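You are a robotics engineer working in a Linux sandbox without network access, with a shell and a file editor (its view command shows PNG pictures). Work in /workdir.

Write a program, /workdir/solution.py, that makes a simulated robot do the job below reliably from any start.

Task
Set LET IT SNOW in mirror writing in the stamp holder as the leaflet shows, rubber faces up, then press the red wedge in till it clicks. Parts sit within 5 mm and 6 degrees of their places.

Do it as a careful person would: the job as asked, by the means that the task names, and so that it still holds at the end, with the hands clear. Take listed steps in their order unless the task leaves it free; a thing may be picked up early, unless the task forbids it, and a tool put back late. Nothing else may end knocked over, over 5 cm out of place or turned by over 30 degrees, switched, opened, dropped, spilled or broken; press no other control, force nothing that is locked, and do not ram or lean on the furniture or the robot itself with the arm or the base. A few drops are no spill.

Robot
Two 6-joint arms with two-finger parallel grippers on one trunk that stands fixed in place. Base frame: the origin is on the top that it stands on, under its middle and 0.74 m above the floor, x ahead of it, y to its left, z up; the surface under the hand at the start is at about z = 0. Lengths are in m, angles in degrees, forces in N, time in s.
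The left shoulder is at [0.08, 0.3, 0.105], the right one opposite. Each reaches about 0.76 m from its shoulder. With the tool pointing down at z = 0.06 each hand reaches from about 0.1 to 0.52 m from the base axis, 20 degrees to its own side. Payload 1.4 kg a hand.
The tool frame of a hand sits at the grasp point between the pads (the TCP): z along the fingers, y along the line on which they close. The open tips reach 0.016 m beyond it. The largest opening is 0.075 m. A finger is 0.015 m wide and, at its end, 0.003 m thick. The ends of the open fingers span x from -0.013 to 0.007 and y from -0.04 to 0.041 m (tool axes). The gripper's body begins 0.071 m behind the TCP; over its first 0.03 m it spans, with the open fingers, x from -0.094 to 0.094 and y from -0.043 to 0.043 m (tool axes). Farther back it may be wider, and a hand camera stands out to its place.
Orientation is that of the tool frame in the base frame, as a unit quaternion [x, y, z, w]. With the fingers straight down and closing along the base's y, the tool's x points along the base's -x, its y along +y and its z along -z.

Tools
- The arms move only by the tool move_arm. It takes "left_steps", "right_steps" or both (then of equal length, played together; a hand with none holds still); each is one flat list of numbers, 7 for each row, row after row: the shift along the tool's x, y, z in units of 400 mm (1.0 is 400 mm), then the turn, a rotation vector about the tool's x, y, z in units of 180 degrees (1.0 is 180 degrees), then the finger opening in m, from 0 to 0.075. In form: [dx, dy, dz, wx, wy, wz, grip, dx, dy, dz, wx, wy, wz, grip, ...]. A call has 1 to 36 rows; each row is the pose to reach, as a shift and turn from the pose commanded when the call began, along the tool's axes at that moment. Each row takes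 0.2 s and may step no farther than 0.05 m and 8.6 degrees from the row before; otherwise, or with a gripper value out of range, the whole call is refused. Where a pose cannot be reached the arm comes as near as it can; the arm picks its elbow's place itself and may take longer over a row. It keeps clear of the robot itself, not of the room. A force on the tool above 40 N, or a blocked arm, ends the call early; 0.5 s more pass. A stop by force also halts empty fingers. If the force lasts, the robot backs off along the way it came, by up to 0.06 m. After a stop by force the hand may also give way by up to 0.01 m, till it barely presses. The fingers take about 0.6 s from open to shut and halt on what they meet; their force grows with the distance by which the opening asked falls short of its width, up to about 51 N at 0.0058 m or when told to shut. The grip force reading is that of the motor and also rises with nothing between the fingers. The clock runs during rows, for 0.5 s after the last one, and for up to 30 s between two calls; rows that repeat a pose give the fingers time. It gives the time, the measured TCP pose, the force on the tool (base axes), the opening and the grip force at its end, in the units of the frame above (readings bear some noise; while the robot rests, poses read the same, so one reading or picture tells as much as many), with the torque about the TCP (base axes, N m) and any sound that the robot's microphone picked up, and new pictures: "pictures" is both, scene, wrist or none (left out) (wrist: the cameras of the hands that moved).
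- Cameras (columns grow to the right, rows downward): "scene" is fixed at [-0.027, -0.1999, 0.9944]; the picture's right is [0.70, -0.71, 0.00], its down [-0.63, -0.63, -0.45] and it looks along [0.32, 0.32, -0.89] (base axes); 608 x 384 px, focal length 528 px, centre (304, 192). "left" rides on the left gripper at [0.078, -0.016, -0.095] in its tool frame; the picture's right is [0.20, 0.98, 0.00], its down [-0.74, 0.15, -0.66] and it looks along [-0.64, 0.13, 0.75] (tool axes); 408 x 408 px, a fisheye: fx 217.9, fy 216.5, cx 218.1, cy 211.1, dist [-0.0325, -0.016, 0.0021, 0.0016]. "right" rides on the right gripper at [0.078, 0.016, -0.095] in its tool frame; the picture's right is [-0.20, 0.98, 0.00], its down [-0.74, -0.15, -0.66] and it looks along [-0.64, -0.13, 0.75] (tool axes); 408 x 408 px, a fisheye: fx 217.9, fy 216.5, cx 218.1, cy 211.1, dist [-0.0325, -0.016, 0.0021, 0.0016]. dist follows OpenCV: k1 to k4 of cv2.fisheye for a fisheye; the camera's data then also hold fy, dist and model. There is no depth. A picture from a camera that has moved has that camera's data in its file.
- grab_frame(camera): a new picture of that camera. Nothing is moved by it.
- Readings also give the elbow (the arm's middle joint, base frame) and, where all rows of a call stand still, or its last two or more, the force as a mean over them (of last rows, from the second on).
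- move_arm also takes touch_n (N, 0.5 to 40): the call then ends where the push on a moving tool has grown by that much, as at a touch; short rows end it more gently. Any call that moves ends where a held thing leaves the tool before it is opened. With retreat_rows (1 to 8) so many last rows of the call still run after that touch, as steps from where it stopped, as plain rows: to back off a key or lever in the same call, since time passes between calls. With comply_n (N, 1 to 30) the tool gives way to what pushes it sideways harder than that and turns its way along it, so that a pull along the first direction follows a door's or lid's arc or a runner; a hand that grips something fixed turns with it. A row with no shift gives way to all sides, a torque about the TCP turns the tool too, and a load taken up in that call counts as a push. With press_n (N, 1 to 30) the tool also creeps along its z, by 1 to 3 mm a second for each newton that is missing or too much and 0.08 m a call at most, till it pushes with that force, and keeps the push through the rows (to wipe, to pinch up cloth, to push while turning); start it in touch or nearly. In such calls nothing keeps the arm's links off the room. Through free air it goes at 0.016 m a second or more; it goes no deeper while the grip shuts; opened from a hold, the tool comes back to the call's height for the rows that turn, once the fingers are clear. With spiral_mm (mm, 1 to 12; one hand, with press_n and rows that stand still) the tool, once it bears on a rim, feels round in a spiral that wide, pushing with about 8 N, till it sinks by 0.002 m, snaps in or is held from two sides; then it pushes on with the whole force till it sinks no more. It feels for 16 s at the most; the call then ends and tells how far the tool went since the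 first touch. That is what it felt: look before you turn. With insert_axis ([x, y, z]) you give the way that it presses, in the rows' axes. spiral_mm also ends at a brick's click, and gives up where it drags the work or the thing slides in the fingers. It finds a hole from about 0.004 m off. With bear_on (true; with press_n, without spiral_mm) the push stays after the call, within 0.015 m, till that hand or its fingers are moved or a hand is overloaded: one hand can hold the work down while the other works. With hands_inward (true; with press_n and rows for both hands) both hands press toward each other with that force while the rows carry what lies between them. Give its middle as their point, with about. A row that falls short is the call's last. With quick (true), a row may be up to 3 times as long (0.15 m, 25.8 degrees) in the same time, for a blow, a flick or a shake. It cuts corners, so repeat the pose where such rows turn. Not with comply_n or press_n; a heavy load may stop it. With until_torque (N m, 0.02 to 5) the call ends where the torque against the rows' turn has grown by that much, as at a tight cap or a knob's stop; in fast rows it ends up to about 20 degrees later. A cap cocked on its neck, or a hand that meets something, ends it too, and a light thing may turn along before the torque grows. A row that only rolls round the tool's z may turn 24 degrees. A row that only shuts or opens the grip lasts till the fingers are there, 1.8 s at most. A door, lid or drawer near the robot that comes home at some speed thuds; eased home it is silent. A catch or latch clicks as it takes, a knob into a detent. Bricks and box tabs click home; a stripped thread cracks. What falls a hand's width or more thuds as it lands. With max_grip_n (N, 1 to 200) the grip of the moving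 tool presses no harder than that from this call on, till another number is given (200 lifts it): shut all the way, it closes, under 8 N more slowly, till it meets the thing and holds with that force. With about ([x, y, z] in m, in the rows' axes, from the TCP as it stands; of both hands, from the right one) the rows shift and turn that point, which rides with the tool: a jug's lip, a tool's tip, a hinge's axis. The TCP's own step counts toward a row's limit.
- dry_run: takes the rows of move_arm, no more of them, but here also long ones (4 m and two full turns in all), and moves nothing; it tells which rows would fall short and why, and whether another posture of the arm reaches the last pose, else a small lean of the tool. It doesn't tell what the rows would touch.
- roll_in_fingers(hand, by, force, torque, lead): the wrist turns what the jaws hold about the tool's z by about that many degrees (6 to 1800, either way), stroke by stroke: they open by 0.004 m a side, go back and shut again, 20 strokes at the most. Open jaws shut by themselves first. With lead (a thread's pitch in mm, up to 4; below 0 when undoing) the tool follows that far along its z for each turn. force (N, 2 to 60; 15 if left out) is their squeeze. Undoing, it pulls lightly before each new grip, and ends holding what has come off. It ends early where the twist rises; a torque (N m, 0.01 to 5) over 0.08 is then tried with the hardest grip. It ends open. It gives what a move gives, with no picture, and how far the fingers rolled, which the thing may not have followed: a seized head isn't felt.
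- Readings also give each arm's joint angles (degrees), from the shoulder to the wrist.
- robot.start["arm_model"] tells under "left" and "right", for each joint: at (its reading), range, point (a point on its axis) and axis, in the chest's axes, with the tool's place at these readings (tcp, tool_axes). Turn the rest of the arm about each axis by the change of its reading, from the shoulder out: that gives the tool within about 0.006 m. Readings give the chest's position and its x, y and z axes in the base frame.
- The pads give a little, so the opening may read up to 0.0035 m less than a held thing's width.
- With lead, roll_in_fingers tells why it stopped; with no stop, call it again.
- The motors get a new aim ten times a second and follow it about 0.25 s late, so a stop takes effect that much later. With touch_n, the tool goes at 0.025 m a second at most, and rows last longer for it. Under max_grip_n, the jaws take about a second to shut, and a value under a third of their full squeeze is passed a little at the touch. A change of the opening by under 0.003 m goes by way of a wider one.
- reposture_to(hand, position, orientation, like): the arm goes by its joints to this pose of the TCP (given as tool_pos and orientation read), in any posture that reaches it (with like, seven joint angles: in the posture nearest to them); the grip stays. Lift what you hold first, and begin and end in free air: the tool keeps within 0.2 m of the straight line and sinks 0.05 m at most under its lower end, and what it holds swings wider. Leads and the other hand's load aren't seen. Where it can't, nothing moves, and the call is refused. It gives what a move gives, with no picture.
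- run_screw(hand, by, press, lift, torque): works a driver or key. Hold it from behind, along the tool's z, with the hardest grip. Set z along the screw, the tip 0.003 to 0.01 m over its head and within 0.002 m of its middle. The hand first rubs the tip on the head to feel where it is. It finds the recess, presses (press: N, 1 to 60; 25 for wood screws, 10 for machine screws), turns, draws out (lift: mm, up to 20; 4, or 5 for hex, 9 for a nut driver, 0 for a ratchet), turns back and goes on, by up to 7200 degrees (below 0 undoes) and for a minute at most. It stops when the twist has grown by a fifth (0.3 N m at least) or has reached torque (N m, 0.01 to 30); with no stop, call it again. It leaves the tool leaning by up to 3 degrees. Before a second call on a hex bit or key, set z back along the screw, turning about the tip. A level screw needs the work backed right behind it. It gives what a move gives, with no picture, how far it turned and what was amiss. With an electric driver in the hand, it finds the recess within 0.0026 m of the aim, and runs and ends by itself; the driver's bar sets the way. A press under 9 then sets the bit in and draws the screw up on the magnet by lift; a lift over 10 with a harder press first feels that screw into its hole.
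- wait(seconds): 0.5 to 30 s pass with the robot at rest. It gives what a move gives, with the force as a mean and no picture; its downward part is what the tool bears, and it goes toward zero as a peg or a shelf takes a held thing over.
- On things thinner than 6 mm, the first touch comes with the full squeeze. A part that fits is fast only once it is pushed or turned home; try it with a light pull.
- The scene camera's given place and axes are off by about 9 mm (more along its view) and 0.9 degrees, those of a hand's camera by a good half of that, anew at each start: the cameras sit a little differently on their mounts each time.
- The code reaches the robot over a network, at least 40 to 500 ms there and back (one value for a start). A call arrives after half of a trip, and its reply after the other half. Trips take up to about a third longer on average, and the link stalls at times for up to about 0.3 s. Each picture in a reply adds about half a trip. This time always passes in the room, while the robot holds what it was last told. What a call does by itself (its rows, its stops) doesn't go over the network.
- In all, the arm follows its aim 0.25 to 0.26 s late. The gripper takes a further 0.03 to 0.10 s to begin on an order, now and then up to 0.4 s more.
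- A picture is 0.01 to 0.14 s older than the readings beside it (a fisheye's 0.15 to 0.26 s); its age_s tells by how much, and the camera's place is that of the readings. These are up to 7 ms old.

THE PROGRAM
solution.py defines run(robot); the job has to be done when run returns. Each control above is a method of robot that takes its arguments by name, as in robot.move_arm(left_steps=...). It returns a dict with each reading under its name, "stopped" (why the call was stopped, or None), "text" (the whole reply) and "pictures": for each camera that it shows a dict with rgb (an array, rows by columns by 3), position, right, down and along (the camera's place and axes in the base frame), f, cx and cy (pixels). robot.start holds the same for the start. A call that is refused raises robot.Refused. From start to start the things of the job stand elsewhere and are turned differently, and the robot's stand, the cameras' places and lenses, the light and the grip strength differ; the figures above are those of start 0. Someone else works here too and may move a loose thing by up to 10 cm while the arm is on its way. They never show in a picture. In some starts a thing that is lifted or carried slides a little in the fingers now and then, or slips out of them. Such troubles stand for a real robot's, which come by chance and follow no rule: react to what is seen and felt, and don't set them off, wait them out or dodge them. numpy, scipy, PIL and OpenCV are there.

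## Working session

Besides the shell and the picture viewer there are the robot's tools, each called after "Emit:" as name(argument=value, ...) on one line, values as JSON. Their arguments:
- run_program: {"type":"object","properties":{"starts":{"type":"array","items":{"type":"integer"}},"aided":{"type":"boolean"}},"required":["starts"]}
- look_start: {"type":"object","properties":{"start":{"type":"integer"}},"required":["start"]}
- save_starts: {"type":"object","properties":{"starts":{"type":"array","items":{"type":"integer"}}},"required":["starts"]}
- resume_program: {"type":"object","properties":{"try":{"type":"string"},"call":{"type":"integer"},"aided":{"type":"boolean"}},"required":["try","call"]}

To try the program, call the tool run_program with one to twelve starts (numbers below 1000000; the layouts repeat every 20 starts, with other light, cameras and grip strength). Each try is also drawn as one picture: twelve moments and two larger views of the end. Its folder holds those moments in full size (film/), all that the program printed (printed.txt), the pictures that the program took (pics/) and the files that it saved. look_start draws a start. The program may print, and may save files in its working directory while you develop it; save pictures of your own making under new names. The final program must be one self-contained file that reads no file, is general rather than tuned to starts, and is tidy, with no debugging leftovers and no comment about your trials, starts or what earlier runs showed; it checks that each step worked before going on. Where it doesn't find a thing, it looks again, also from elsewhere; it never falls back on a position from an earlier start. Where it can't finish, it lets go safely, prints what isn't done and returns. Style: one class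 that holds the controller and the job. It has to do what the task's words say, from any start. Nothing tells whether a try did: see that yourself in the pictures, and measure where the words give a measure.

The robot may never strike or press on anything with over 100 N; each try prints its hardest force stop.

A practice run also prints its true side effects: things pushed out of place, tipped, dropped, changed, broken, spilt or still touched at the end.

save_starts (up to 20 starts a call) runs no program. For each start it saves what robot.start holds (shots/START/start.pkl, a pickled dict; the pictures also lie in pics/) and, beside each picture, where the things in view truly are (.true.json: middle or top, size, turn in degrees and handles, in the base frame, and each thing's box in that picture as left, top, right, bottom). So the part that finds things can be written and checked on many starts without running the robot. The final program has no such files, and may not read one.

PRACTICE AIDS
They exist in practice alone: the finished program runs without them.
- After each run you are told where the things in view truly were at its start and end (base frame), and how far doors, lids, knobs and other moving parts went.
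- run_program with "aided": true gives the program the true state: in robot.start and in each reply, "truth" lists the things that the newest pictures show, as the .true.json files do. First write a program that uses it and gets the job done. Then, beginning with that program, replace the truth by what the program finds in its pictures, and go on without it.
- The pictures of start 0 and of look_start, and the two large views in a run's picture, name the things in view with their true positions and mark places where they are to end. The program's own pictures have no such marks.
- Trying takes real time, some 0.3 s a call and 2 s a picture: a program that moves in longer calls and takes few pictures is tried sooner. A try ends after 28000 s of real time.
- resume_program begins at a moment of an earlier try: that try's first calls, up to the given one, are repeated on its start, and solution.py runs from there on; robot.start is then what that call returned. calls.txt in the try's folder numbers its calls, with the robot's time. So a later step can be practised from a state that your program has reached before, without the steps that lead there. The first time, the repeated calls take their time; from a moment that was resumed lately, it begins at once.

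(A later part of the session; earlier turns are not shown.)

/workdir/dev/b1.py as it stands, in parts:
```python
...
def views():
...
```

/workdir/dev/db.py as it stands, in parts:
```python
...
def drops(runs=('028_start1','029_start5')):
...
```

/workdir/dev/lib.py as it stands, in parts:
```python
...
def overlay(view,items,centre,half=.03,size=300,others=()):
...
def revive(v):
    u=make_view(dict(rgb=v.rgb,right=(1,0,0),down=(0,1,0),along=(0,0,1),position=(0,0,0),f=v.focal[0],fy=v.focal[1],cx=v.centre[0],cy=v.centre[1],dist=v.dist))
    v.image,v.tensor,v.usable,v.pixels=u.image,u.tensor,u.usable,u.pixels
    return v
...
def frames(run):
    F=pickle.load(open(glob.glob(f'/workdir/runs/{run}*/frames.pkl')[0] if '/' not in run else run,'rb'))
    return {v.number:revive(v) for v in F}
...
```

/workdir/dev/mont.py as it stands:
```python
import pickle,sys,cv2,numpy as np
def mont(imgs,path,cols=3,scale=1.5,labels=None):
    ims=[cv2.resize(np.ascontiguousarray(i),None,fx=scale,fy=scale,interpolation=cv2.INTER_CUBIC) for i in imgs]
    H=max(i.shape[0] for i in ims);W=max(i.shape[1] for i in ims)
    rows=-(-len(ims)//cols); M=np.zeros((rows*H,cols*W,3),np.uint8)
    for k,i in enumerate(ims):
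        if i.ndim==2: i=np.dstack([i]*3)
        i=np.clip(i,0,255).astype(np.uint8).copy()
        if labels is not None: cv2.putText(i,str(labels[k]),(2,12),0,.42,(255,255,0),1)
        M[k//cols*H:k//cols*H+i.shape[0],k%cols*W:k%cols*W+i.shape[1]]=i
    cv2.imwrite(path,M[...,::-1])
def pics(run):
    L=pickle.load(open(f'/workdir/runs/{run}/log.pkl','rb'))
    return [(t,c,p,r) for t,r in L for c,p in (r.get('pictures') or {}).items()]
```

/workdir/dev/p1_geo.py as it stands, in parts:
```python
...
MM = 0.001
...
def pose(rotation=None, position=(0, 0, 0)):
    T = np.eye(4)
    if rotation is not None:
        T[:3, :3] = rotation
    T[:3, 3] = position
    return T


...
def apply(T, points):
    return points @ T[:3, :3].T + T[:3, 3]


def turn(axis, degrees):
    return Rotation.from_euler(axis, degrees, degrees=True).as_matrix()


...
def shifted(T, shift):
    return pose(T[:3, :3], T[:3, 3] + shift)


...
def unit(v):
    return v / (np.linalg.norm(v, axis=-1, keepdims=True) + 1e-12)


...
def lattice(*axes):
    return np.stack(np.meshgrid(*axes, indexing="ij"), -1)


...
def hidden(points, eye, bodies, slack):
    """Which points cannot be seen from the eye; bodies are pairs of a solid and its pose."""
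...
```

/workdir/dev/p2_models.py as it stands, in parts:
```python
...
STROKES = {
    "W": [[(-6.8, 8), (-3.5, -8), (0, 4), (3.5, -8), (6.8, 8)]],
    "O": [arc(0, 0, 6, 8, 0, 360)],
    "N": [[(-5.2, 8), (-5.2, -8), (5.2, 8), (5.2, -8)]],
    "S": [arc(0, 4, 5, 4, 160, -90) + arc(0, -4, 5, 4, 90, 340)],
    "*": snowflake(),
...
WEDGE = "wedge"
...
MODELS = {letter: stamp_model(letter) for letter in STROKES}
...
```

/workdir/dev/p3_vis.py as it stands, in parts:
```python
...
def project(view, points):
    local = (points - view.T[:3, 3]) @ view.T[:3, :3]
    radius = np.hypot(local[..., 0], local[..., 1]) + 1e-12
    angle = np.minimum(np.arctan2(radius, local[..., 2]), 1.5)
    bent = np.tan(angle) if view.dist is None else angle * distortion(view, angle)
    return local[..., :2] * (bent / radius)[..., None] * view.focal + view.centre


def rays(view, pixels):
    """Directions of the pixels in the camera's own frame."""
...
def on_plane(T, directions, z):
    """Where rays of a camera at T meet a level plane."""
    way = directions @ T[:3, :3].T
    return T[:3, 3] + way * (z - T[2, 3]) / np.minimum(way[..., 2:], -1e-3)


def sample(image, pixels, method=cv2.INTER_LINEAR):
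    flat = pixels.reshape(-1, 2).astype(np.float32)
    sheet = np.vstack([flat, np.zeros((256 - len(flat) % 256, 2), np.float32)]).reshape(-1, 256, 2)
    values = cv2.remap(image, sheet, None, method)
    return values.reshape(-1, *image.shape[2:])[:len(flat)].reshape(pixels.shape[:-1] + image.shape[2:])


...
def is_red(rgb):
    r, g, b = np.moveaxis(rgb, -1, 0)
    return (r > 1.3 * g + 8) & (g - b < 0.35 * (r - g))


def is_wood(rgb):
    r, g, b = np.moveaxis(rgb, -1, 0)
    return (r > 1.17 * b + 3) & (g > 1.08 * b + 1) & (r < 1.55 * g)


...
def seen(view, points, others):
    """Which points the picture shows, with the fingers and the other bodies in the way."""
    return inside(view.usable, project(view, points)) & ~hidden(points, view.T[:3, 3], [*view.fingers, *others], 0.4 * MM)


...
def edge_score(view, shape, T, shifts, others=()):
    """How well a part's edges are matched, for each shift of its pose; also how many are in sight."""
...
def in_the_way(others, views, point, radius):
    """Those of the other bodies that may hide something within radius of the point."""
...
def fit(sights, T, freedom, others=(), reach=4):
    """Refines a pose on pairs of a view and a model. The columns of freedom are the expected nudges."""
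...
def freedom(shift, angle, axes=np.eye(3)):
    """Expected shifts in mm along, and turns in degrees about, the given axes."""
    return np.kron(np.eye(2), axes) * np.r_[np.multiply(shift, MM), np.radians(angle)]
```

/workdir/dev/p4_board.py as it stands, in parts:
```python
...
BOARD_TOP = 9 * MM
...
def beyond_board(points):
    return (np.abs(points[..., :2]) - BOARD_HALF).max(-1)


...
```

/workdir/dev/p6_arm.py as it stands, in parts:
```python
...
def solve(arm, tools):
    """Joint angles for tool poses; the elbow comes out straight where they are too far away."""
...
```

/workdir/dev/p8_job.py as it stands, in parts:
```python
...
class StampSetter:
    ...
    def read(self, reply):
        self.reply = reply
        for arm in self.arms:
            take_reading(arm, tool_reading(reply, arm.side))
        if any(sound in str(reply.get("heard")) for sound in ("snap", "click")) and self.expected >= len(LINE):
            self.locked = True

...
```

```bash
cd /workdir/dev; sed -n 341,680p p8_job.py
```

```text
        views, block = [], part
        self.forget(part)
        obstacle = (MODELS[part.kind].solids[0], part.T)
        sides = [s * part.T[:3, k] for k in (2, 1, 0) for s in (1, -1) if abs(part.T[2, k]) < 0.7]
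        for side in sides:
            self.fixtures.append(obstacle)
            view = self.look_at(part.T[:3, 3], 0.17, unit(-side - 1.15 * UP))
            self.fixtures.pop()
            if view is None:
                continue
            views.append(view)
            block = find_block(views, WEDGE if part.kind == WEDGE else None, part.T[:3, 3], self.bodies(), self.holder)
            if block is None:
                if len(views) > 1:
                    return
                continue
            block = orient(views, block, self.bodies(), self.holder)[0]
            if block.kind in STROKES:
                break
        if block and views:
            self.add(block, views[-1]).examined = True

    # -------- planning

    def free_spots(self, part):
        """A dozen or so places on the board, spread out, with nothing near them."""
        points = lattice(np.arange(-0.26, 0.27, 0.02), np.arange(-0.12, 0.11, 0.02), [0.018]).reshape(-1, 3)
        room = clearance(points, self.bodies(part))
        spots = []
        for i in np.argsort(-room + 1e-3 * np.linalg.norm(points - part.T[:3, 3], axis=1)):
            if room[i] > 0.022 and all(np.linalg.norm(points[i] - spot) > 0.055 for spot in spots):
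                spots.append(points[i])
        return spots[:20]

    def plan(self, part, slot):
        """The first move of the cheapest way to bring the part to a slot, or just upright onto the board."""
        for turns, slack in (([], 6), ([np.eye(3)], 6), ([np.eye(3), *LYING], 6), ([np.eye(3), *LYING], 3.5)):
            stops = [resting(part.kind, pose(turn("z", yaw) @ R, spot), None)
                     for spot in (self.free_spots(part) if turns else []) for R in turns for yaw in range(0, 360, 30)]
            plans = [self.plan_over(part, T, slot, stops, slack * MM) for T in twins(part)]
            if any(plans):
                return min(filter(None, plans), key=lambda move: move.cost)
        return None

    def plan_over(self, part, start, slot, stops, slack):
        grasps = grasps_for(part.kind)
        places = np.array([start, start if slot is None else self.holder.T @ slot_pose(slot), *stops])
        detour = np.linalg.norm(places[:, None, :3, 3] - places[:2, :3, 3], axis=2).sum(1)
        take = handling_costs(self.arms, grasps, places)
        give = take + detour
        give[:, 0] = np.inf
        give[[slot is None or not g.for_holder for g in grasps] * len(self.arms), 1] = np.inf
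        upright = (places[:, 2, 2] > 0.9) & (np.arange(len(places)) > 1)
        final = np.where(upright if slot is None else np.arange(len(places)) == 1, 0, np.inf)
        checked = set()
        for _ in range(400):
            cost, moves = cheapest_moves(take, give, final, upright | (np.arange(len(places)) > 1))
            if not np.isfinite(cost):
                return None
            fresh = {(row, place) for move in moves for place, row in (move[:2], move[2:])} - checked
            if not fresh:
                _, row, place, other = moves[0]
                grasp = grasps[row % len(grasps)]
                goal = places[place] @ grasps[other % len(grasps)].T @ inverse(grasp.T)
                return Record(cost=cost, arm=self.arms[row // len(grasps)], start=start, grasp=grasp, slack=slack,
                              goal=goal, slot=slot if place == 1 else None)
            for row, place in fresh:
                grasp = grasps[row % len(grasps)]
                hand, opening = places[place] @ grasp.T, grasp.width + 2 * slack
                room = min(self.room(shifted(hand, z * UP), opening, part) for z in (0, 0.015))
                penalty = np.inf if room < 1.8 * MM else 0.2 * (room < 4 * MM) * (place != 1)
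                penalty += 0.6 * sum(np.dot(gap(hand, T), (1 / MM, 1)) < 20 for T in self.failed)
                for same in range(row % len(grasps), len(take), len(grasps)):
                    take[same, place] += penalty
                    give[same, place] += penalty
                    checked.add((same, place))
        return None

    # -------- handling

    def holding(self, arm):
        """Whether the part is still between the fingers; if not, it is given up as dropped."""
        if arm.held and self.width(arm) < arm.held.width - 5.5 * MM:
            self.last_seen, arm.held = hand_pose(arm)[:3, 3], None
        return arm.held is not None

    def pick(self, part, move):
        """Looks at the part from just above, grips it and lifts it."""
        arm, grasp = move.arm, move.grasp
        self.last_seen = part.T[:3, 3]
        arm.opening = grasp.width + 2 * move.slack
        if not self.travel(arm, self.above(arm, move.start @ grasp.T)):
            return False
        self.observe(arm)
        if not any(p is part for p in self.parts) or self.holder is None:
            return False
        part.T = min(twins(part), key=lambda T: gap(T, move.start)[1])
        distance, angle = gap(part.T, move.start)
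        goal = part.T @ grasp.T
        if distance > 6 * MM or angle > 12 or self.room(goal, arm.opening, part) < 0.5 * MM:
            return False
        if not self.settle(arm, shifted(goal, 0.016 * UP), (1.5, 1.5, 2.0)) or np.linalg.norm(self.glide(arm, goal)) > 4.5 * MM:
            self.rise(arm)
            return False
        part.grasp = inverse(hand_pose(arm)) @ part.T
        part.grasp = pose(grasp.T[:3, :3].T, part.grasp[:3, 3] * (1, 0, 1))
        self.hold(arm, grasp.width - 0.01)
        if not grasp.width - 5 * MM < self.width(arm) < grasp.width + 2 * MM:
            self.hold(arm, grasp.width + 2 * move.slack)
            self.rise(arm)
            return False
        self.forget(part)
        arm.held, part.width, part.sure = part, grasp.width, False
        self.rise(arm)
        return self.holding(arm)

    def let_go(self, arm, slack):
        """Opens the fingers, draws back and looks at what was left."""
        part, arm.held = arm.held, None
        part.T = resting(part.kind, hand_pose(arm) @ part.grasp, self.holder)
        self.last_seen, part.examined = part.T[:3, 3], False
        self.hold(arm, part.width + 2 * slack)
        self.parts.append(part)
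        self.rise(arm)
        self.observe(arm)

    def put_down(self, arm, goal, slack):
        """Sets the held part down on the board."""
        part = arm.held
        if not self.travel(arm, self.above(arm, goal @ inverse(part.grasp))) or not self.holding(arm):
            return False
        planned = goal @ inverse(part.grasp)
        self.observe(arm)
        for hand in (goal @ inverse(part.grasp), planned):
            T = hand @ part.grasp
            hand = shifted(hand, (ground(T[:3, 3]) + np.abs(T[2, :3]) @ half_size(part.kind) - T[2, 3] + 0.5 * MM) * UP)
            spot_free = clearance(apply(T, MODELS[part.kind].points), self.bodies()).min() > 3 * MM
            if spot_free and leeway(arm, hand[None])[0] > 0 and self.room(hand, part.width + 2 * slack) > 0.5 * MM:
                self.settle(arm, shifted(hand, 0.008 * UP), (3, 3, 2))
                self.glide(arm, hand)
                if self.holding(arm):
                    self.let_go(arm, slack)
                return True
        return False

    def set_aside(self, arm):
        """Puts the held part down wherever there is room; as a last resort, lets go just above the board."""
        part = arm.held
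        self.rise(arm)
        self.observe(arm)
        stops = np.array([resting(part.kind, pose(turn("z", yaw) @ R, spot), None) for spot in self.free_spots(part)
                          for R in (np.eye(3), *LYING) for yaw in range(0, 360, 30)])
        costs = handling_costs([arm], [Record(T=inverse(part.grasp), cost=0)], stops)[0]
        costs += np.linalg.norm(stops[:, :3, 3] - hand_pose(arm)[:3, 3], axis=1) + (stops[:, 2, 2] < 0.9)
        goals = (stops[i] for i in np.argsort(costs) if costs[i] < np.inf
                 and self.room(stops[i] @ inverse(part.grasp), part.width + 0.012) > 1 * MM)
        for goal in itertools.islice(goals, 3):
            if not self.holding(arm) or self.put_down(arm, goal, 6 * MM):
                return

    def press(self, wedge):
        """Presses the wedge down with the closed fingertips until it clicks."""
        tilts = lattice(*[range(-30, 31, 10)] * 2).reshape(-1, 2)
        ways = [Record(T=pose(R, half_size(WEDGE)[2] * UP - R @ TIP), cost=0.1 * (yaw % 180 == 0))
                for yaw in (0, 90, 180, 270) for R in turn("z", yaw) @ DOWN @ turn("XY", tilts)]
        best = handling_costs(self.arms, ways, wedge.T[None]).argmin()
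        arm, way = self.arms[best // len(ways)], ways[best % len(ways)]
        if not self.travel(arm, self.above(arm, wedge.T @ way.T)):
            return
        self.observe(arm)
        if len(self.line()) < len(ORDER):
            return
        goal, up = self.line()[-1].T @ way.T, self.holder.T[:3, 2]
        self.hold(arm, 0.0)
        self.settle(arm, shifted(goal, 0.006 * up), (1.5, 1.5, 3))
        for depth in np.arange(0, 0.02, 0.003):
            self.glide(arm, shifted(goal, -depth * up))
            if self.locked and depth > 0 or self.reply["stopped"] or self.reply[arm.side + "_contact_force"][2] > 22:
                break
        self.glide(arm, shifted(goal, 0.012 * up), 0.008)
        self.rise(arm)

    def seat_of(self, arm, slot):
        """Where the hand lowers the held part into the channel, and where it then slides it to."""
        home = slot_pose(slot)
        before = self.occupant(slot - 1) if slot else None
        behind = (inverse(self.holder.T) @ before.T)[0, 3] - slot_pose(slot - 1)[0, 3] if before else 0.0
        if ORDER[slot] == WEDGE:
            entry = end = (behind - 3 * MM) / 2
        else:
            entry, end = behind + 4 * MM, np.clip(0, behind - 9 * MM, behind) - 2 * MM
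        return [self.holder.T @ shifted(home, (x, 0, 0.5 * MM)) @ inverse(arm.held.grasp) for x in (entry, end)]

    def insert(self, arm, slot):
        """Lowers the held part into the channel and slides it up to the one before."""
        if not self.travel(arm, self.above(arm, self.seat_of(arm, slot)[0])) or not self.holding(arm):
            return False
        for n in range(7):
            self.observe(arm)
            if self.holder is None or not arm.held.sure:
                return False
            up, (entry, end) = self.holder.T[:3, 2], self.seat_of(arm, slot)
            if leeway(arm, np.array([entry, end])).min() < 0 or self.room(entry, arm.held.width + 0.01, held=arm.held) < -1 * MM:
                return False
            hover = shifted(entry, 0.019 * up)
            miss = (apply(hover, TIP) - apply(hand_pose(arm), TIP)) @ self.holder.T[:3, :3]
            if n and (np.abs(miss) < np.array([2.0, 1.1, 5]) * MM).all():
                arm.trim = arm.trim + self.holder.T[:3, :2] @ miss[:2] / 2
                if self.glide(arm, shifted(entry, 0.003 * up), 0.003) @ up > -5.5 * MM:
                    break
            self.settle(arm, hover, (1.5, 0.8, 3))
            if not self.holding(arm):
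                return False
        else:
            return False
        way = -self.holder.T[:3, 0]
        for _ in range(4):
            short = self.glide(arm, shifted(end, 0.003 * up), 0.002) @ way
            if short < 2 * MM:
                break
            arm.trim = arm.trim + min(short - 1 * MM, 3 * MM) * way
        self.glide(arm, shifted(end, -1 * MM * way), 0.002)
        if self.holding(arm):
            self.expected = slot + 1
            self.let_go(arm, 5 * MM)
        return True

    # -------- the steps of the job

    def in_slot(self, part, slot):
        """Whether the part sits well enough in the slot; the stamps after it push it the rest of the way."""
        *shift, angle = (5, 3, 4.5, 10) if part.kind == WEDGE else (3.5 if slot == len(LINE) - 1 else 7, 2.5, 2.5, 6)
        place = self.holder.T @ slot_pose(slot)
        near = (np.abs(apply(inverse(place), part.T[:3, 3])) < np.array(shift) * MM).all()
        return near and any(gap(T, place)[1] < angle for T in twins(part))

    def occupant(self, slot):
        return next((part for part in self.parts if part.kind == ORDER[slot] and self.in_slot(part, slot)), None)

    def line(self):
        """The parts that are in their places, from the grey end on."""
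        return list(itertools.takewhile(bool, map(self.occupant, range(len(ORDER))))) if self.holder else []

    def inspect_line(self):
        """Looks along the whole channel."""
        for x in (-0.085, 0.0, 0.085):
            if self.holder:
                self.look_at(apply(self.holder.T, np.array([x, 0, 0.02])), 0.15)

    def carry(self, part, slot):
        """Brings a part one move nearer to its slot, or with no slot, upright onto the board."""
        move = self.plan(part, slot)
        if move is None:
            return self.make_room(part)
        if not self.pick(part, move):
            self.failed.append(move.start @ move.grasp.T)
        elif not (self.put_down(move.arm, move.goal, move.slack) if move.slot is None else self.insert(move.arm, slot)):
            self.failed.append(move.goal @ move.grasp.T)

    def make_room(self, part):
        """Takes a closer look at a part that cannot be gripped, and then moves its neighbour away."""
        if not part.examined:
            return self.examine(part)
        near = [p for p in self.parts if p is not part and not p.seated and p.kind not in SPARES and gap(p.T, part.T)[0] < 0.07]
        for other in sorted(near, key=lambda p: gap(p.T, part.T)[0]):
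            move = self.plan(other, None)
            if move and self.pick(other, move):
                return self.put_down(move.arm, move.goal, move.slack)
        part.examined = False

    def step(self):
        """Does the next thing that the job needs."""
        if self.holder is None:
            self.search(self.last_seen, lambda: self.holder is not None)
            return self.inspect_line()
        for arm in self.arms:
            if arm.held:
                return self.set_aside(arm)
        line = self.line()
        slot = len(line)
        for part in self.parts:
            part.seated = any(part is p for p in line)
        doubtful, self.expected = slot < self.expected, slot
        if doubtful or slot >= len(LINE) and not self.checked:
            self.checked = slot >= len(LINE)
            return self.inspect_line()
        if slot == len(ORDER):
            return self.press(line[-1])
        place = self.holder.T @ slot_pose(slot)
        loose = sorted((p for p in self.parts if not p.seated), key=lambda p: gap(p.T, place)[0] + (p.T[2, 2] < 0.9))
        blocking = [p for p in loose if gap(p.T, place)[0] < 0.029 + 0.007 * (p.T[2, 2] < 0.9)]
        wanted = [p for p in loose if p.kind == ORDER[slot]] + [p for p in loose if p.kind is None]
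        if not wanted:
            return self.search(self.last_seen, lambda: any(p.kind in (None, ORDER[slot]) and not p.seated for p in self.parts))
        part = next((p for p in blocking if p is not wanted[0]), wanted[0])
        if not part.examined and (part.kind is None or part.kind == WEDGE and part.T[2, 2] < 0.9):
            return self.examine(part)
        if not part.examined and blocking:
            part.examined = True
            return self.look_at(part.T[:3, 3], 0.14)
        return self.carry(part, slot if part is wanted[0] and part.kind else None)

    def prepare(self):
        start = self.reply = self.robot.start
        base = inverse(find_board(make_view(start["pictures"]["scene"])))
        self.arms = [make_arm(side, start, base) for side in ("left", "right")]
        self.fixtures = [(MODELS["leaflet"].solids[0], pose(None, (0, BOARD_HALF[1] + 0.01, 0))),
                         (box((206, 234), (-73, -47), (9, 19)), pose()),
                         (box((-55, 55), (-55, 55), (0, 45)), base), (box((-35, 35), (-35, 35), (0, 500)), base)]
        for arm in self.arms:
            self.fixtures += [(box((-45, 45), (-45, 45), (0, 130)), arm.stand), (box((-40, 40), (-104, 104), (0, 8)), arm.stand)]

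    def work(self):
        """Goes step by step until the wedge has clicked, or until many steps have brought no progress."""
        self.prepare()
        self.survey()
        longest = effort = 0
        while not self.locked and effort < PATIENCE:
            before = self.pictures
            self.step()
            effort = 0 if len(self.line()) > longest else effort + 1 + self.pictures - before
            longest = max(longest, len(self.line()))

    def finish(self):
        """Empties the hands, checks the result, and draws both arms back."""
        for arm in self.arms:
            if arm.held:
                self.set_aside(arm)
        self.inspect_line()
        for arm in self.arms:
            self.park(arm)
        missing = [kind for slot, kind in enumerate(ORDER) if not (self.holder and self.occupant(slot))]
        if missing or not self.locked:
            print("Not done. Not seen in place:", ", ".join(missing) or "nothing", "- wedge locked:", self.locked)
        else:
            print("Done: the line is set and the wedge has clicked.")
```

```bash
cd /workdir/dev; cat t2.py m1.py db.py lib.py rs.sh lg4.sh lg3.sh m3.py
```

```text
import pickle,time,traceback
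class Spy:
    def __init__(s,robot):
        s.r=robot; s.start=robot.start; s.f=open('log.txt','w'); s.truth={}; s.B=None; s.n=0; s.t=0; s.frames=[]; s.fresh={}
        s.note(robot.start)
    def log(s,*a): print(*a,file=s.f,flush=True)
    def note(s,r):
        tr=r.get('truth') or []
        for t in tr:
            if 'board' in t['name'] and s.B is None:
                s.B=pose(turn('z',t['yaw']),t['centre']); s.B[2,3]=0
        if tr: s.fresh=tr
    def true_parts(s):
        out=[]
        for t in s.fresh:
            n=t['name']; k={'stamp holder':'holder','locking wedge':WEDGE,'snowflake stamp':'*'}.get(n) or (n[7].upper() if n.startswith('letter') else None)
            if k and s.B is not None: out.append((k,inverse(s.B)@pose(turn('z',t['yaw']),t['centre']),t.get('tilt',0)))
        return out
    def move_arm(s,**k):
        r=s.r.move_arm(**k); s.n+=1; s.note(r) if r.get('pictures') else 0; s.t=r['t']; side=[x for x in k if x.endswith('_steps')][0][:-6]
        snd=['sound '+str(r['heard'])] if r.get('heard') else []
        s.log(f"      #{s.n} t{r['t']:.1f} {side[0]} rows{len(k[side+'_steps'])//7} F{np.round(r[side+'_contact_force'],0)} w{r[side+'_gripper_width']*1e3:.1f} g{r[side+'_grip_force']:.0f}",r['stopped'] or '',*snd)
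        return r
    def grab_frame(s,**k):
        r=s.r.grab_frame(**k); s.n+=1; s.note(r); return r
    def __getattr__(s,n): return getattr(s.r,n)
def f6(A,B): return ' '.join(f'{x:.1f}' for x in offset(A,B)*np.r_[[1e3]*3,[57.3]*3])
def short(x):
    if isinstance(x,Record):
        if hasattr(x,'side'): return x.side
        if hasattr(x,'slack'): return f'move({x.arm.side} c{x.cost:.2f} w{x.grasp.width*1e3:.0f} slot{x.slot} to{(x.goal[:2,3]*1e3).round()})'
        if hasattr(x,'kind'): return f'{x.kind}@{(x.T[:3,3]*1e3).round(1)}/{heading(x.T[:,0]):.0f}/up{x.T[2,2]:.2f}'
        if hasattr(x,'number'): return f'view{x.number}'
    if isinstance(x,np.ndarray): return str(((x[:3,3] if x.shape==(4,4) else x)*1e3).round(1)) if x.size<=16 else '..'
    if isinstance(x,float): return f'{x:.4g}'
    return str(x)[:30]
def traced(job,spy,names):
    depth=[0]
    def wrap(name):
        f=getattr(job,name)
        def g(*a,**k):
            spy.log(' '*depth[0]+name,*map(short,a)); depth[0]+=1; t0=time.process_time()
            try: r=f(*a,**k)
            finally: depth[0]-=1
            extra=''
            if name=='glide': extra='miss '+f6(hand_pose(a[0]),a[1])
            spy.log(' '*depth[0]+'<'+name,short(r),f'{time.process_time()-t0:.1f}s',extra)
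            if name in('observe','survey'): report(job,spy,r,a[0] if a else None)
            return r
        setattr(job,name,g)
    for n in names:
        if hasattr(job,n): wrap(n)
    st=job.step
    def step():
        dump(job,spy); return st()
    job.step=step
    pic=job.picture
    def picture(arm):
        spy.prior=arm.held.grasp.copy() if arm.held else None; before=hand_pose(arm); q0=arm.q.copy(); v=pic(arm)
        spy.log(f'      view{v.number} call#{spy.n} located{int(v.located)} surprise',f6(v.T@arm.hand,before),'after',f6(v.T@arm.hand,hand_pose(arm)))
        spy.frames.append(Record(**{k:x for k,x in vars(v).items() if k not in('image','tensor','pixels','usable')},truth=spy.true_parts(),prior=spy.prior,hand=arm.hand,side=arm.side))
        return v
    job.picture=picture
def report(job,spy,view,arm):
    tp=spy.true_parts(); out=[]
    things=[(p,p.T,'') for p in [*job.parts,job.holder] if p and view and p.seen==view.number]
    if arm and arm.held: things.append((arm.held,view.T@arm.hand@arm.held.grasp,f'HELD sure{int(arm.held.sure)} moved[{f6(arm.held.grasp,spy.prior)}] '))
    for p,T,tag in things:
        c=[t for t in tp if gap(t[1],T)[0]<0.02]
        if c:
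            k,U,tilt=min(c,key=lambda t:gap(t[1],T)[0]); d=(T[:3,3]-U[:3,3])*1e3; dy=(heading(T[:,0])-heading(U[:,0])+90)%180-90
            if tag or k!=p.kind or np.abs(d).max()>0.8 or abs(dy)>1.5 or k=='holder': out.append(f"{tag}{p.kind}{'' if k==p.kind else '!='+k} e{d.round(1)} {dy:.1f} tilt{tilt}")
        elif tp: out.append(f'{tag}{p.kind} notruth')
    spy.log('        known',''.join(str(p.kind or '?')[0] for p in job.parts),'|',' ; '.join(out))
    if spy.frames and view:
        spy.frames[-1].parts=[(p.kind,p.T) for p in [*job.parts,job.holder] if p]+([(arm.held.kind,view.T@arm.hand@arm.held.grasp)] if arm.held else [])
    H=[t[1] for t in tp if t[0]=='holder']
    if H:
        inside_=[(k,inverse(H[0])@U,tilt) for k,U,tilt in tp if k!='holder' and (np.abs((inverse(H[0])@U)[:3,3])<(.13,.02,.04)).all()]
        spy.log('        TRUE holder',short(H[0]),f'{heading(H[0][:,0]):.1f}',*[f'{k}{(U[:3,3]*1e3).round(1)}{heading(U[:,0]):.0f}/{t}' for k,U,t in sorted(inside_,key=lambda x:x[1][0,3])[-2:]])
NAMES='finish set_aside make_room inspect_line survey step plan pick insert put_down let_go glide travel observe examine search look_at park recover lock press verify clear'.split()
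def dump(job,spy):
    pickle.dump(({k:v for k,v in vars(job).items() if k not in('robot','reply') and not callable(v)},spy.B,spy.n),open(f'state{spy.n}.pkl','wb'))
def restore(job,spy,path):
    d,spy.B,spy.n=pickle.load(open(path,'rb')); vars(job).update(d); job.reply=spy.start
    for p in job.parts+[a.held for a in job.arms if a.held]: p.proofread=getattr(p,'proofread',False)
def run(robot):
    np.set_printoptions(precision=2,suppress=True,linewidth=200)
    spy=Spy(robot); job=StampSetter(spy); traced(job,spy,NAMES)
    try:
        dev_main(job,spy)
    except Exception:
        spy.log(traceback.format_exc()); print(traceback.format_exc()[-600:])
    pickle.dump(spy.frames,open('frames.pkl','wb'))
    print('t',spy.t,'calls',spy.n,'pics',job.pictures,'cpu',round(time.process_time()))
def dev_main(job,spy):
    job.work(); job.finish()
from lib import *
def drops(runs=('028_start1','029_start5')):
    out=[]
    for run in runs:
        last=None
        for n,v in frames(run).items():
            if not hasattr(v,'drop'): continue
            if last is None or v.drop[1] is not last and not np.allclose(v.drop[1],last): out.append(Record(run=run,kind=v.drop[0],at=v.drop[1],views=[],known=v.parts)); last=v.drop[1]
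            out[-1].views.append(v)
    for d in out:
        c=[t for v in d.views for t in v.truth if t[0]==d.kind and all(gap(t[1],T)[0]>.006 for k,T in d.known)]
        d.true=c[0] if c else None
    return out
if __name__=='__main__':
    ims=[]
    for d in drops():
        if d.true and d.true[1][2,3]>.03: ims+=[overlay(v,[],d.true[1][:3,3],.035,200) for v in d.views][:5]+[np.zeros((200,200,3),np.uint8)]*(5-len(d.views))
    mont(ims,'../v/a.png',5,1,['']*len(ims))
import os; os.environ["OMP_NUM_THREADS"]=os.environ["OPENBLAS_NUM_THREADS"]="1"
import pickle,sys,time,glob
for _f in sorted(glob.glob('/workdir/dev/p[0-9]_*.py')): exec(compile(open(_f).read(),_f,'exec'))
from mont import mont,pics
np.set_printoptions(precision=2, suppress=True, linewidth=170)
def mmdeg(A,B): return offset(A,B)*np.r_[[1e3]*3,[57.3]*3]
def overlay(view,items,centre,half=.03,size=300,others=()):
    z=centre-view.T[:3,3]; d=np.linalg.norm(z); z/=d
    x=unit(view.T[:3,0]-z*(z@view.T[:3,0])); y=np.cross(z,x)
    g=(np.arange(size)+.5)/size*2*half-half; U,V=np.meshgrid(g,g)
    im=sample(view.rgb,project(view,centre+U[...,None]*x+V[...,None]*y),cv2.INTER_CUBIC)
    im=np.clip((im/255.)**.7*270,0,255).astype(np.uint8)
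    for shape,T in items:
        P=apply(T,shape.points); k=facing(view,shape,T)&seen(view,P,others)
        for p in P[k]:
            w=p-view.T[:3,3]; w=w/(w@z)*d
            cv2.circle(im,(int((w@x+half)/2/half*size),int((w@y+half)/2/half*size)),1,(0,255,0),-1)
    return im
def kind_of(name):
    return {'stamp holder':'holder','locking wedge':WEDGE,'snowflake stamp':'*'}.get(name) or (name[7].upper() if name.startswith('letter') else None)
def tpose(t): return pose(turn('z',t['yaw']),t['centre'])
def revive(v):
    u=make_view(dict(rgb=v.rgb,right=(1,0,0),down=(0,1,0),along=(0,0,1),position=(0,0,0),f=v.focal[0],fy=v.focal[1],cx=v.centre[0],cy=v.centre[1],dist=v.dist))
    v.image,v.tensor,v.usable,v.pixels=u.image,u.tensor,u.usable,u.pixels
    return v
def load_views():
    V,truth=pickle.load(open('/workdir/dev/V.pkl','rb'))
    return [revive(v) for v in V],truth
def load_survey(run):
    V,truth,arms=pickle.load(open(f'/workdir/runs/{run}/survey.pkl','rb'))
    b=[t for t in truth if 'board' in t['name']][0]; B=tpose(b); B[2,3]=0
    return [revive(v) for v in V],[(kind_of(t['name']),inverse(B)@tpose(t),t.get('tilt')) for t in truth if kind_of(t['name'])],arms
def frames(run):
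    F=pickle.load(open(glob.glob(f'/workdir/runs/{run}*/frames.pkl')[0] if '/' not in run else run,'rb'))
    return {v.number:revive(v) for v in F}
def annotate(v,scale=2,gamma=.75):
    im=cv2.resize((np.clip((v.rgb/255.)**gamma*265,0,255)).astype(np.uint8),None,fx=scale,fy=scale,interpolation=cv2.INTER_CUBIC)
    for k,T in getattr(v,'parts',[]):
        sh=MODELS[k]; P=apply(T,sh.points); keep=facing(v,sh,T)&seen(Record(**{**vars(v),'fingers':v.fingers[:4]}),P,[])
        for p in project(v,P[keep]): cv2.circle(im,tuple(((p+.5)*scale-.5).round().astype(int)),1 if scale>2 else 0,(0,255,0),-1)
    return im
#!/bin/bash
# rs.sh RUN CALL STEPS : build a solution that resumes from a saved state
cd /workdir/dev
cat > m2.py <<EOF
def dev_main(job,spy):
    restore(job,spy,'$(ls -d /workdir/runs/$1*)/state$2.pkl')
    for _ in range($3):
        if job.locked: return job.finish()
        job.step()
EOF
cat p[0-9]_*.py t2.py m2.py > ../solution.py
#!/bin/bash
# only what is out of the ordinary
/workdir/dev/lg2.sh "$1" "$2" | grep -v "^ {\|<step\|<plan move\|look_at\|<inspect\|<examine\|<search\|<finish\|<press\|<make_room\|<set_aside" | python3 -c "
import sys,re
for l in sys.stdin:
    l=l.rstrip().replace('-0.0','0.0')
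    if 'HELD' in l and 'sure1 moved[0.0 0.0 0.0' in l and '!=' not in l:
        m=re.search(r'HELD.*e\[(.*)\] (\S+)',l)
        if m and max(abs(float(v)) for v in m.group(1).split())<2.5 and abs(float(m.group(2)))<3: continue
    if l.startswith(' T ['):
        m=re.findall(r'\[(\S+) (\S+) (\S+)\]\S+/(\d+)',l.replace('[ ','['))
        if all(abs((float(x)+110+10)%20-10)<2.5 and abs(float(y))<1.5 and abs(float(z)-15)<1.5 and int(t)<3 for x,y,z,t in m): continue
    l=re.sub(r'move\((\w)\w+ c(\S+) w\d+ slot(\w+) to.*',r'\1 c\2 >\3',l)
    if l.startswith(' insert'): continue
    print(l[:130])
"
#!/bin/bash
# detailed log: lg3.sh RUN [from-regex]
sed -n "/${2:-.}/,\$p" /workdir/runs/$1*/log.txt | grep -v "observe\|travel\|^ *glide\|rows12\|<look_at\|plan\|^step\|<step\|let_go\|park" | sed 's/  */ /g; s/ after .*//' | awk '/^ #/{h=$4" "$5" "$6" "$7" "$8; if($0~/sound|stopp/)print; next} /<glide/{print "   g",$(NF-5),$(NF-4),$(NF-3),$(NF-1),h; next} /known/{sub(/\|.*HELD/,"| HELD")} {print}' | cut -c1-150
def dev_main(job,spy):
    restore(job,spy,STATE); self=job
    rng=np.random.default_rng(spy.n)
    for p in job.parts: p.seated=any(p is q for q in job.line())
    loose=[p for p in job.parts if not p.seated and p.kind not in SPARES]
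    x0=slot_pose(len(job.line()))[0,3]
    for part,x in zip(loose[::-1],[x0-50,x0,x0+50,x0+100,x0-90]):
        if abs(x)>115: continue
        move=job.plan(part,None)
        if not move or not job.pick(part,move): continue
        arm=move.arm; at=apply(job.holder.T,np.array([x,rng.uniform(-18,18),15])*MM)
        h=hand_pose(arm); goal=job.above(arm,shifted(h,(at-apply(h,TIP))*(1,1,0)))
        job.travel(arm,goal); arm.held=None; job.hold(arm,0.06,rows=6)
        known=[(p.kind,p.T) for p in [*job.parts,job.holder]]
        for d in [-UP]+[unit(np.array([np.cos(a),np.sin(a),-1.15])) for a in (0.5,2.1,3.7,5.3)]:
            arm.opening=0.075
            g=job.viewpoint(arm,at+0.012*UP,0.19,d)[1]
            if g is not None and job.travel(arm,shifted(g,0.012*UP)):
                v=job.picture(arm); spy.frames[-1].parts=known; spy.frames[-1].drop=(part.kind,at)
        c=[t for t in spy.true_parts() if t[0]==part.kind and all(gap(t[1],T)[0]>.006 for k,T in known)]
        for k,U,tilt in c: print(k,(apply(inverse(job.holder.T),U[:3,3])*1e3).round(),tilt)
        if c: job.parts.append(Record(kind=None,T=c[0][1],seen=0,seated=False,examined=True,proofread=True))
```

```bash
cd /workdir/dev; ls ../runs/*/frames.pkl; cat > f1.py <<'EOF'
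from lib import *
for path in sorted(glob.glob('../runs/*/frames.pkl')):
    F=pickle.load(open(path,'rb'))
    for side in ('left','right'):
        H,W,Tb=[],[],[]
        for v in [v for v in F if hasattr(v,'parts') and getattr(v,'side','')==side][:12]:
            v=revive(v); bodies=[(s,T) for k,T in v.parts for s in MODELS[k].solids]
            for k,T in v.parts:
                if k=='holder':
                    P=apply(T,np.vstack([lattice(np.arange(-110,111,5),(-18,18),[12.3]).reshape(-1,3),lattice(np.arange(-110,111,5),(-8,0,8),[0]).reshape(-1,3)])*MM); L=H
                elif k in STROKES:
                    P=apply(T,np.vstack([lattice((-10.3,10.3),(-6,0,6),(-6,0,6)).reshape(-1,3),lattice((-5,0,5),(-12.3,12.3),(-6,0,6)).reshape(-1,3)])*MM); L=W
                    P=P[np.abs(unit(P-v.T[:3,3])[:,2])<.8]
                else: continue
                if len(P): L.append(sample(v.image,project(v,P))[seen(v,P,bodies)])
        if H and W:
            H,W=np.vstack(H),np.vstack(W)
            if len(H)<20 or len(W)<20: continue
            q=lambda C:np.percentile(C[:,0]/C[:,2],(10,50,90)).round(2)
            print(path[8:20],side[0],'holder',q(H),np.median(H,0).round(),f'{is_wood(H).mean():.2f}','wood',q(W),np.median(W,0).round(),f'{is_wood(W).mean():.2f}')
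EOF
python f1.py
```

```text
../runs/010_start2/frames.pkl
../runs/011_start2/frames.pkl
../runs/014_start2/frames.pkl
../runs/017_start2/frames.pkl
../runs/018_start2/frames.pkl
../runs/019_start2/frames.pkl
../runs/020_start2/frames.pkl
../runs/021_start14/frames.pkl
../runs/022_start17/frames.pkl
../runs/023_start17/frames.pkl
../runs/024_start17/frames.pkl
../runs/025_start5/frames.pkl
../runs/026_start5/frames.pkl
../runs/027_start0/frames.pkl
../runs/027_start1/frames.pkl
../runs/028_start1/frames.pkl
../runs/029_start5/frames.pkl
010_start2/f r holder [0.97 0.99 1.01] [132. 133. 135.] 0.00 wood [1.09 1.61 1.78] [83. 69. 52.] 0.84
011_start2/f r holder [0.97 0.98 1.01] [142. 143. 144.] 0.00 wood [0.99 1.57 1.72] [86. 73. 54.] 0.82
014_start2/f r holder [0.97 0.98 1.01] [135. 136. 137.] 0.00 wood [1.11 1.53 1.69] [84. 69. 54.] 0.83
017_start2/f r holder [0.97 1.   1.06] [113. 113. 114.] 0.01 wood [1.25 1.63 1.72] [88. 73. 54.] 0.93
018_start2/f l holder [1.04 1.08 1.14] [90. 86. 82.] 0.00 wood [1.23 1.71 1.89] [93. 79. 63.] 0.90
018_start2/f r holder [0.98 1.   1.06] [115. 115. 115.] 0.00 wood [1.16 1.63 1.72] [88. 75. 56.] 0.88
019_start2/f l holder [1.02 1.07 1.14] [92. 87. 84.] 0.00 wood [1.27 1.72 1.88] [100.  82.  62.] 0.92
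019_start2/f r holder [0.98 1.   1.05] [117. 117. 118.] 0.01 wood [1.16 1.62 1.73] [89. 76. 57.] 0.88
020_start2/f l holder [1.03 1.08 1.14] [96. 91. 87.] 0.00 wood [1.26 1.71 1.83] [106.  88.  68.] 0.91
020_start2/f r holder [0.98 1.   1.06] [118. 118. 118.] 0.00 wood [1.28 1.63 1.74] [88. 74. 54.] 0.94
021_start14/ l holder [1.01 1.03 1.05] [106. 102. 103.] 0.00 wood [1.34 1.65 1.87] [82. 66. 50.] 0.92
021_start14/ r holder [0.99 1.   1.02] [149. 148. 148.] 0.00 wood [0.78 1.51 2.16] [91. 82. 65.] 0.73
022_start17/ l holder [1.04 1.08 1.11] [120. 116. 112.] 0.00 wood [1.06 1.68 1.82] [124. 104.  81.] 0.84
023_start17/ r holder [1.06 1.09 1.18] [117. 111. 105.] 0.00 wood [1.5  1.74 2.01] [84. 68. 46.] 1.00
024_start17/ l holder [1.08 1.13 1.29] [159. 148. 138.] 0.13 wood [1.27 1.53 1.96] [143. 119.  89.] 0.92
025_start5/f l holder [0.99 1.   1.04] [164. 163. 165.] 0.00 wood [1.35 1.68 1.87] [84. 69. 52.] 0.93
025_start5/f r holder [1.05 1.1  1.28] [82. 78. 75.] 0.12 wood [1.45 1.76 2.  ] [78. 63. 47.] 0.97
026_start5/f l holder [1.01 1.02 1.08] [137. 134. 134.] 0.00 wood [1.24 1.55 1.81] [105.  89.  68.] 0.90
027_start0/f l holder [1.03 1.05 1.12] [141. 140. 133.] 0.06 wood [1.11 1.69 1.85] [97. 84. 64.] 0.84
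027_start0/f r holder [1.02 1.04 1.06] [179. 175. 173.] 0.00 wood [1.23 1.59 1.8 ] [96. 80. 61.] 0.89
027_start1/f l holder [0.91 0.93 0.97] [104. 111. 113.] 0.00 wood [1.03 1.49 1.63] [90. 84. 69.] 0.82
027_start1/f r holder [1.01 1.03 1.12] [99. 99. 95.] 0.04 wood [1.24 1.63 1.84] [79. 69. 51.] 0.91
028_start1/f l holder [0.91 0.93 1.06] [109. 116. 116.] 0.06 wood [1.1  1.52 1.7 ] [79. 72. 56.] 0.85
028_start1/f r holder [0.99 1.02 1.4 ] [126. 124. 115.] 0.14 wood [1.23 1.62 1.9 ] [87. 75. 57.] 0.90
029_start5/f l holder [1.   1.01 1.22] [145. 141. 135.] 0.12 wood [1.21 1.62 1.85] [96. 80. 63.] 0.89
029_start5/f r holder [1.05 1.09 1.29] [115. 107. 104.] 0.15 wood [1.24 1.72 1.95] [74. 59. 46.] 0.89
```

```bash
cd /workdir/dev; python - <<'EOF'
import re
s=open('p3_vis.py').read()
s=s.replace('''def is_wood(rgb):
    r, g, b = np.moveaxis(rgb, -1, 0)
    return (r > 1.17 * b + 3)''','''def is_wood(rgb, warmth=1.17):
    r, g, b = np.moveaxis(rgb, -1, 0)
    return (r > warmth * b + 3)''')
open('p3_vis.py','w').write(s)
EOF
cat > f2.py <<'EOF'
from db import *
def bodies_of(thing):
    return [(s, thing.T) for s in MODELS[thing.kind].solids] if thing else []
def stray_pixels(view, kind, others, holder):
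    """Pixels of the part's colour that neither the table nor a known thing accounts for."""
    mask = (is_red(view.image) if kind == WEDGE else is_wood(view.image, 1.28)) & (view.usable > 0)
    eye, below, frame = view.T[:3, 3], on_plane(view.T, rays(view, view.pixels[mask]), BOARD_TOP), bodies_of(holder)
    known = [(s, T) for s, T in others if not holder or T is not holder.T or kind == WEDGE and s.middle[0] > 0.1]
    stray = (beyond_board(below) < (0.1 if kind == WEDGE else -3 * MM)) | hidden(below, eye, frame, -1 * MM)
    stray[stray] = ~hidden(below[stray], eye, [*view.fingers, *known], 1.5 * MM)
    mask[mask] = stray
    return cv2.morphologyEx(mask.astype(np.uint8), cv2.MORPH_OPEN, np.ones((3, 3))) > 0
SIDES=(np.eye(3), turn("x", 90), turn("y", 90))
def find_leaning(views, kind, spot, others, holder, top=8):
    rows, marked = [(0.1 * np.eye(3), np.r_[spot[:2], 0.035])], []
    for view in views:
        mask = stray_pixels(view, kind, others, holder)
        ways = rays(view, view.pixels[mask]) @ view.T[:3, :3].T
        mask[mask] = near = np.linalg.norm(np.cross(rows[0][1] - view.T[:3, 3], ways), axis=1) < 0.028
        if near.sum() > 60:
            way = unit(ways[near].mean(0))
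            rows.append((np.eye(3) - np.outer(way, way), view.T[:3, 3]))
            marked.append(Record(**{**vars(view), "tensor": view.tensor * cv2.dilate(mask.astype(np.uint8), np.ones((7, 7)))[..., None]}))
    if not marked:
        return None
    middle = np.linalg.solve(sum(A for A, _ in rows), sum(A @ p for A, p in rows))
    others = in_the_way(others, marked, middle, 0.03)
    shifts = lattice(*[np.arange(-6, 7, 2)] * 2, np.arange(-8, 5, 2)).reshape(-1, 3) * MM
    angles = [(yaw, 0) for yaw in range(0, 180, 15)] + list(itertools.product(range(0, 360, 90), range(12, 90, 11)))
    trials = []
    for side, angle in itertools.product(SIDES, angles):
        T = pose((holder.T[:3, :3] if holder else np.eye(3)) @ turn("ZX", angle) @ side, middle)
        score = sum(edge_score(view, MODELS[kind], T, shifts, others)[0] for view in marked)
        trials.append((score.max(), shifted(T, shifts[score.argmax()])))
    sights = [(view, MODELS[kind]) for view in marked]
    fits = [fit(sights, T, freedom((3, 3, 3), (8, 8, 8)), others, 3) for _, T in sorted(trials, key=lambda t: -t[0])[:top]]
    return Record(kind=kind, middle=middle, **vars(max(fits, key=lambda f: f.edges * f.count)))
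if __name__=='__main__':
  ims=[]
  for d in drops():
    if not(d.true and d.true[1][2,3]>.03): continue
    things=[Record(kind=k,T=T) for k,T in d.known]; holder=[t for t in things if t.kind=='holder'][0]
    others=[b for t in things for b in bodies_of(t)]
    for n in (1,2,3,5):
        t0=time.time(); f=find_leaning(d.views[:n],None,d.true[1][:3,3]+(.004,-.004,0),others,holder)
        if f: print(d.kind,n,'mid',((f.middle-d.true[1][:3,3])*1e3).round(1),'err',((f.T-d.true[1])[:3,3]*1e3).round(1),'tilts',np.degrees(np.arccos(np.abs(f.T[2,:3]))).round(),d.true[2],f'{f.edges:.2f} {f.count} {time.time()-t0:.1f}s')
    ims+=[overlay(v,[(MODELS[None],f.T)],d.true[1][:3,3],.03,200,others) for v in d.views][:5]+[np.zeros((200,200,3),np.uint8)]*(5-len(d.views))
  mont(ims,'../v/a.png',5,1,['']*len(ims))
EOF
python f2.py
```

```text
L 1 mid [-0.6  4.4 -3.7] err [ 0.2  6.  -5.2] tilts [88. 88.  2.] 57 0.51 67 0.9s
L 2 mid [-1.4  4.7 -4.4] err [ 0.3  4.6 -4. ] tilts [88.  2. 88.] 57 0.34 122 0.9s
L 3 mid [-1.7  5.4  0.5] err [ 0.1  5.8 -4.8] tilts [88.  5. 86.] 57 0.30 180 1.4s
L 5 mid [-1.   4.8 -0.5] err [-0.7  4.  -8.3] tilts [ 6. 85. 87.] 57 0.34 246 2.3s
T 1 mid [ 1.7 -0.3 -0.3] err [2.  0.  0.7] tilts [39. 51. 89.] 90 0.69 72 0.5s
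T 2 mid [ 2.6 -0.7  1.5] err [ 1.9  0.4 -0.9] tilts [38. 52. 90.] 90 0.68 140 1.1s
T 3 mid [ 2.9 -0.4  0.2] err [ 1.6  0.3 -0. ] tilts [39. 51. 89.] 90 0.56 214 2.8s
T 5 mid [ 2.6  0.5 -2.2] err [1.4 0.3 0.1] tilts [38. 52. 88.] 90 0.48 356 2.7s
I 1 mid [ 0.2 -5.2 -2.1] err [-1.2 -5.7 -8.1] tilts [88. 86.  4.] 55 0.71 46 0.5s
I 2 mid [-0.1 -4.2  0.2] err [ 1.  -0.2 -1.1] tilts [34. 56. 89.] 55 0.45 131 0.9s
I 3 mid [ 0.1 -3.8  0.7] err [ 0.4 -0.6 -0.3] tilts [34. 56. 89.] 55 0.39 188 1.3s
I 5 mid [-0.3 -4.6  1.2] err [ 0.9 -0.5 -0.8] tilts [34. 56. 89.] 55 0.40 333 2.4s
T 1 mid [ 1.1 -7.2 -4. ] err [ -0.1  -8.  -11.7] tilts [87. 79. 11.] 53 0.66 48 0.5s
T 2 mid [ 0.8 -5.8 -0.6] err [ 0.7 -0.4 -1.8] tilts [90. 41. 49.] 53 0.49 128 1.0s
T 3 mid [ 0.5 -5.7  0.6] err [ 0.4 -1.8 -1.8] tilts [90. 35. 55.] 53 0.49 186 1.3s
T 5 mid [ 0.2 -6.4  1.4] err [ 0.2 -2.  -1.4] tilts [90. 36. 54.] 53 0.47 331 2.3s
T 1 mid [ 1.   5.1 -2.7] err [ 0.9  4.3 -6.7] tilts [76. 14. 89.] 56 0.50 59 0.5s
T 2 mid [ 0.8  5.7 -1.4] err [ 2.6  4.2 -5.6] tilts [78. 83. 14.] 56 0.37 122 1.1s
T 3 mid [ 2.   6.1 -3.4] err [-0.4  1.6 -1.8] tilts [32. 58. 89.] 56 0.37 200 1.6s
T 5 mid [ 1.2  4.6 -0.5] err [-0.5  0.9 -0.9] tilts [33. 57. 87.] 56 0.35 348 2.5s
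* 1 mid [ 0.5  5.4 -2.3] err [ 1.2  7.7 -6.1] tilts [89. 84.  7.] 52 0.86 46 0.4s
* 2 mid [-0.1  6.2 -2.5] err [ 0.2  2.1 -1.7] tilts [37. 54. 90.] 52 0.50 131 0.9s
* 3 mid [ 0.5  6.7 -2.8] err [-0.9  1.8 -0.8] tilts [36. 54. 89.] 52 0.38 203 1.3s
* 5 mid [ 0.   5.3 -0.4] err [-0.5  1.9 -1.1] tilts [36. 54. 89.] 52 0.40 347 2.2s
```

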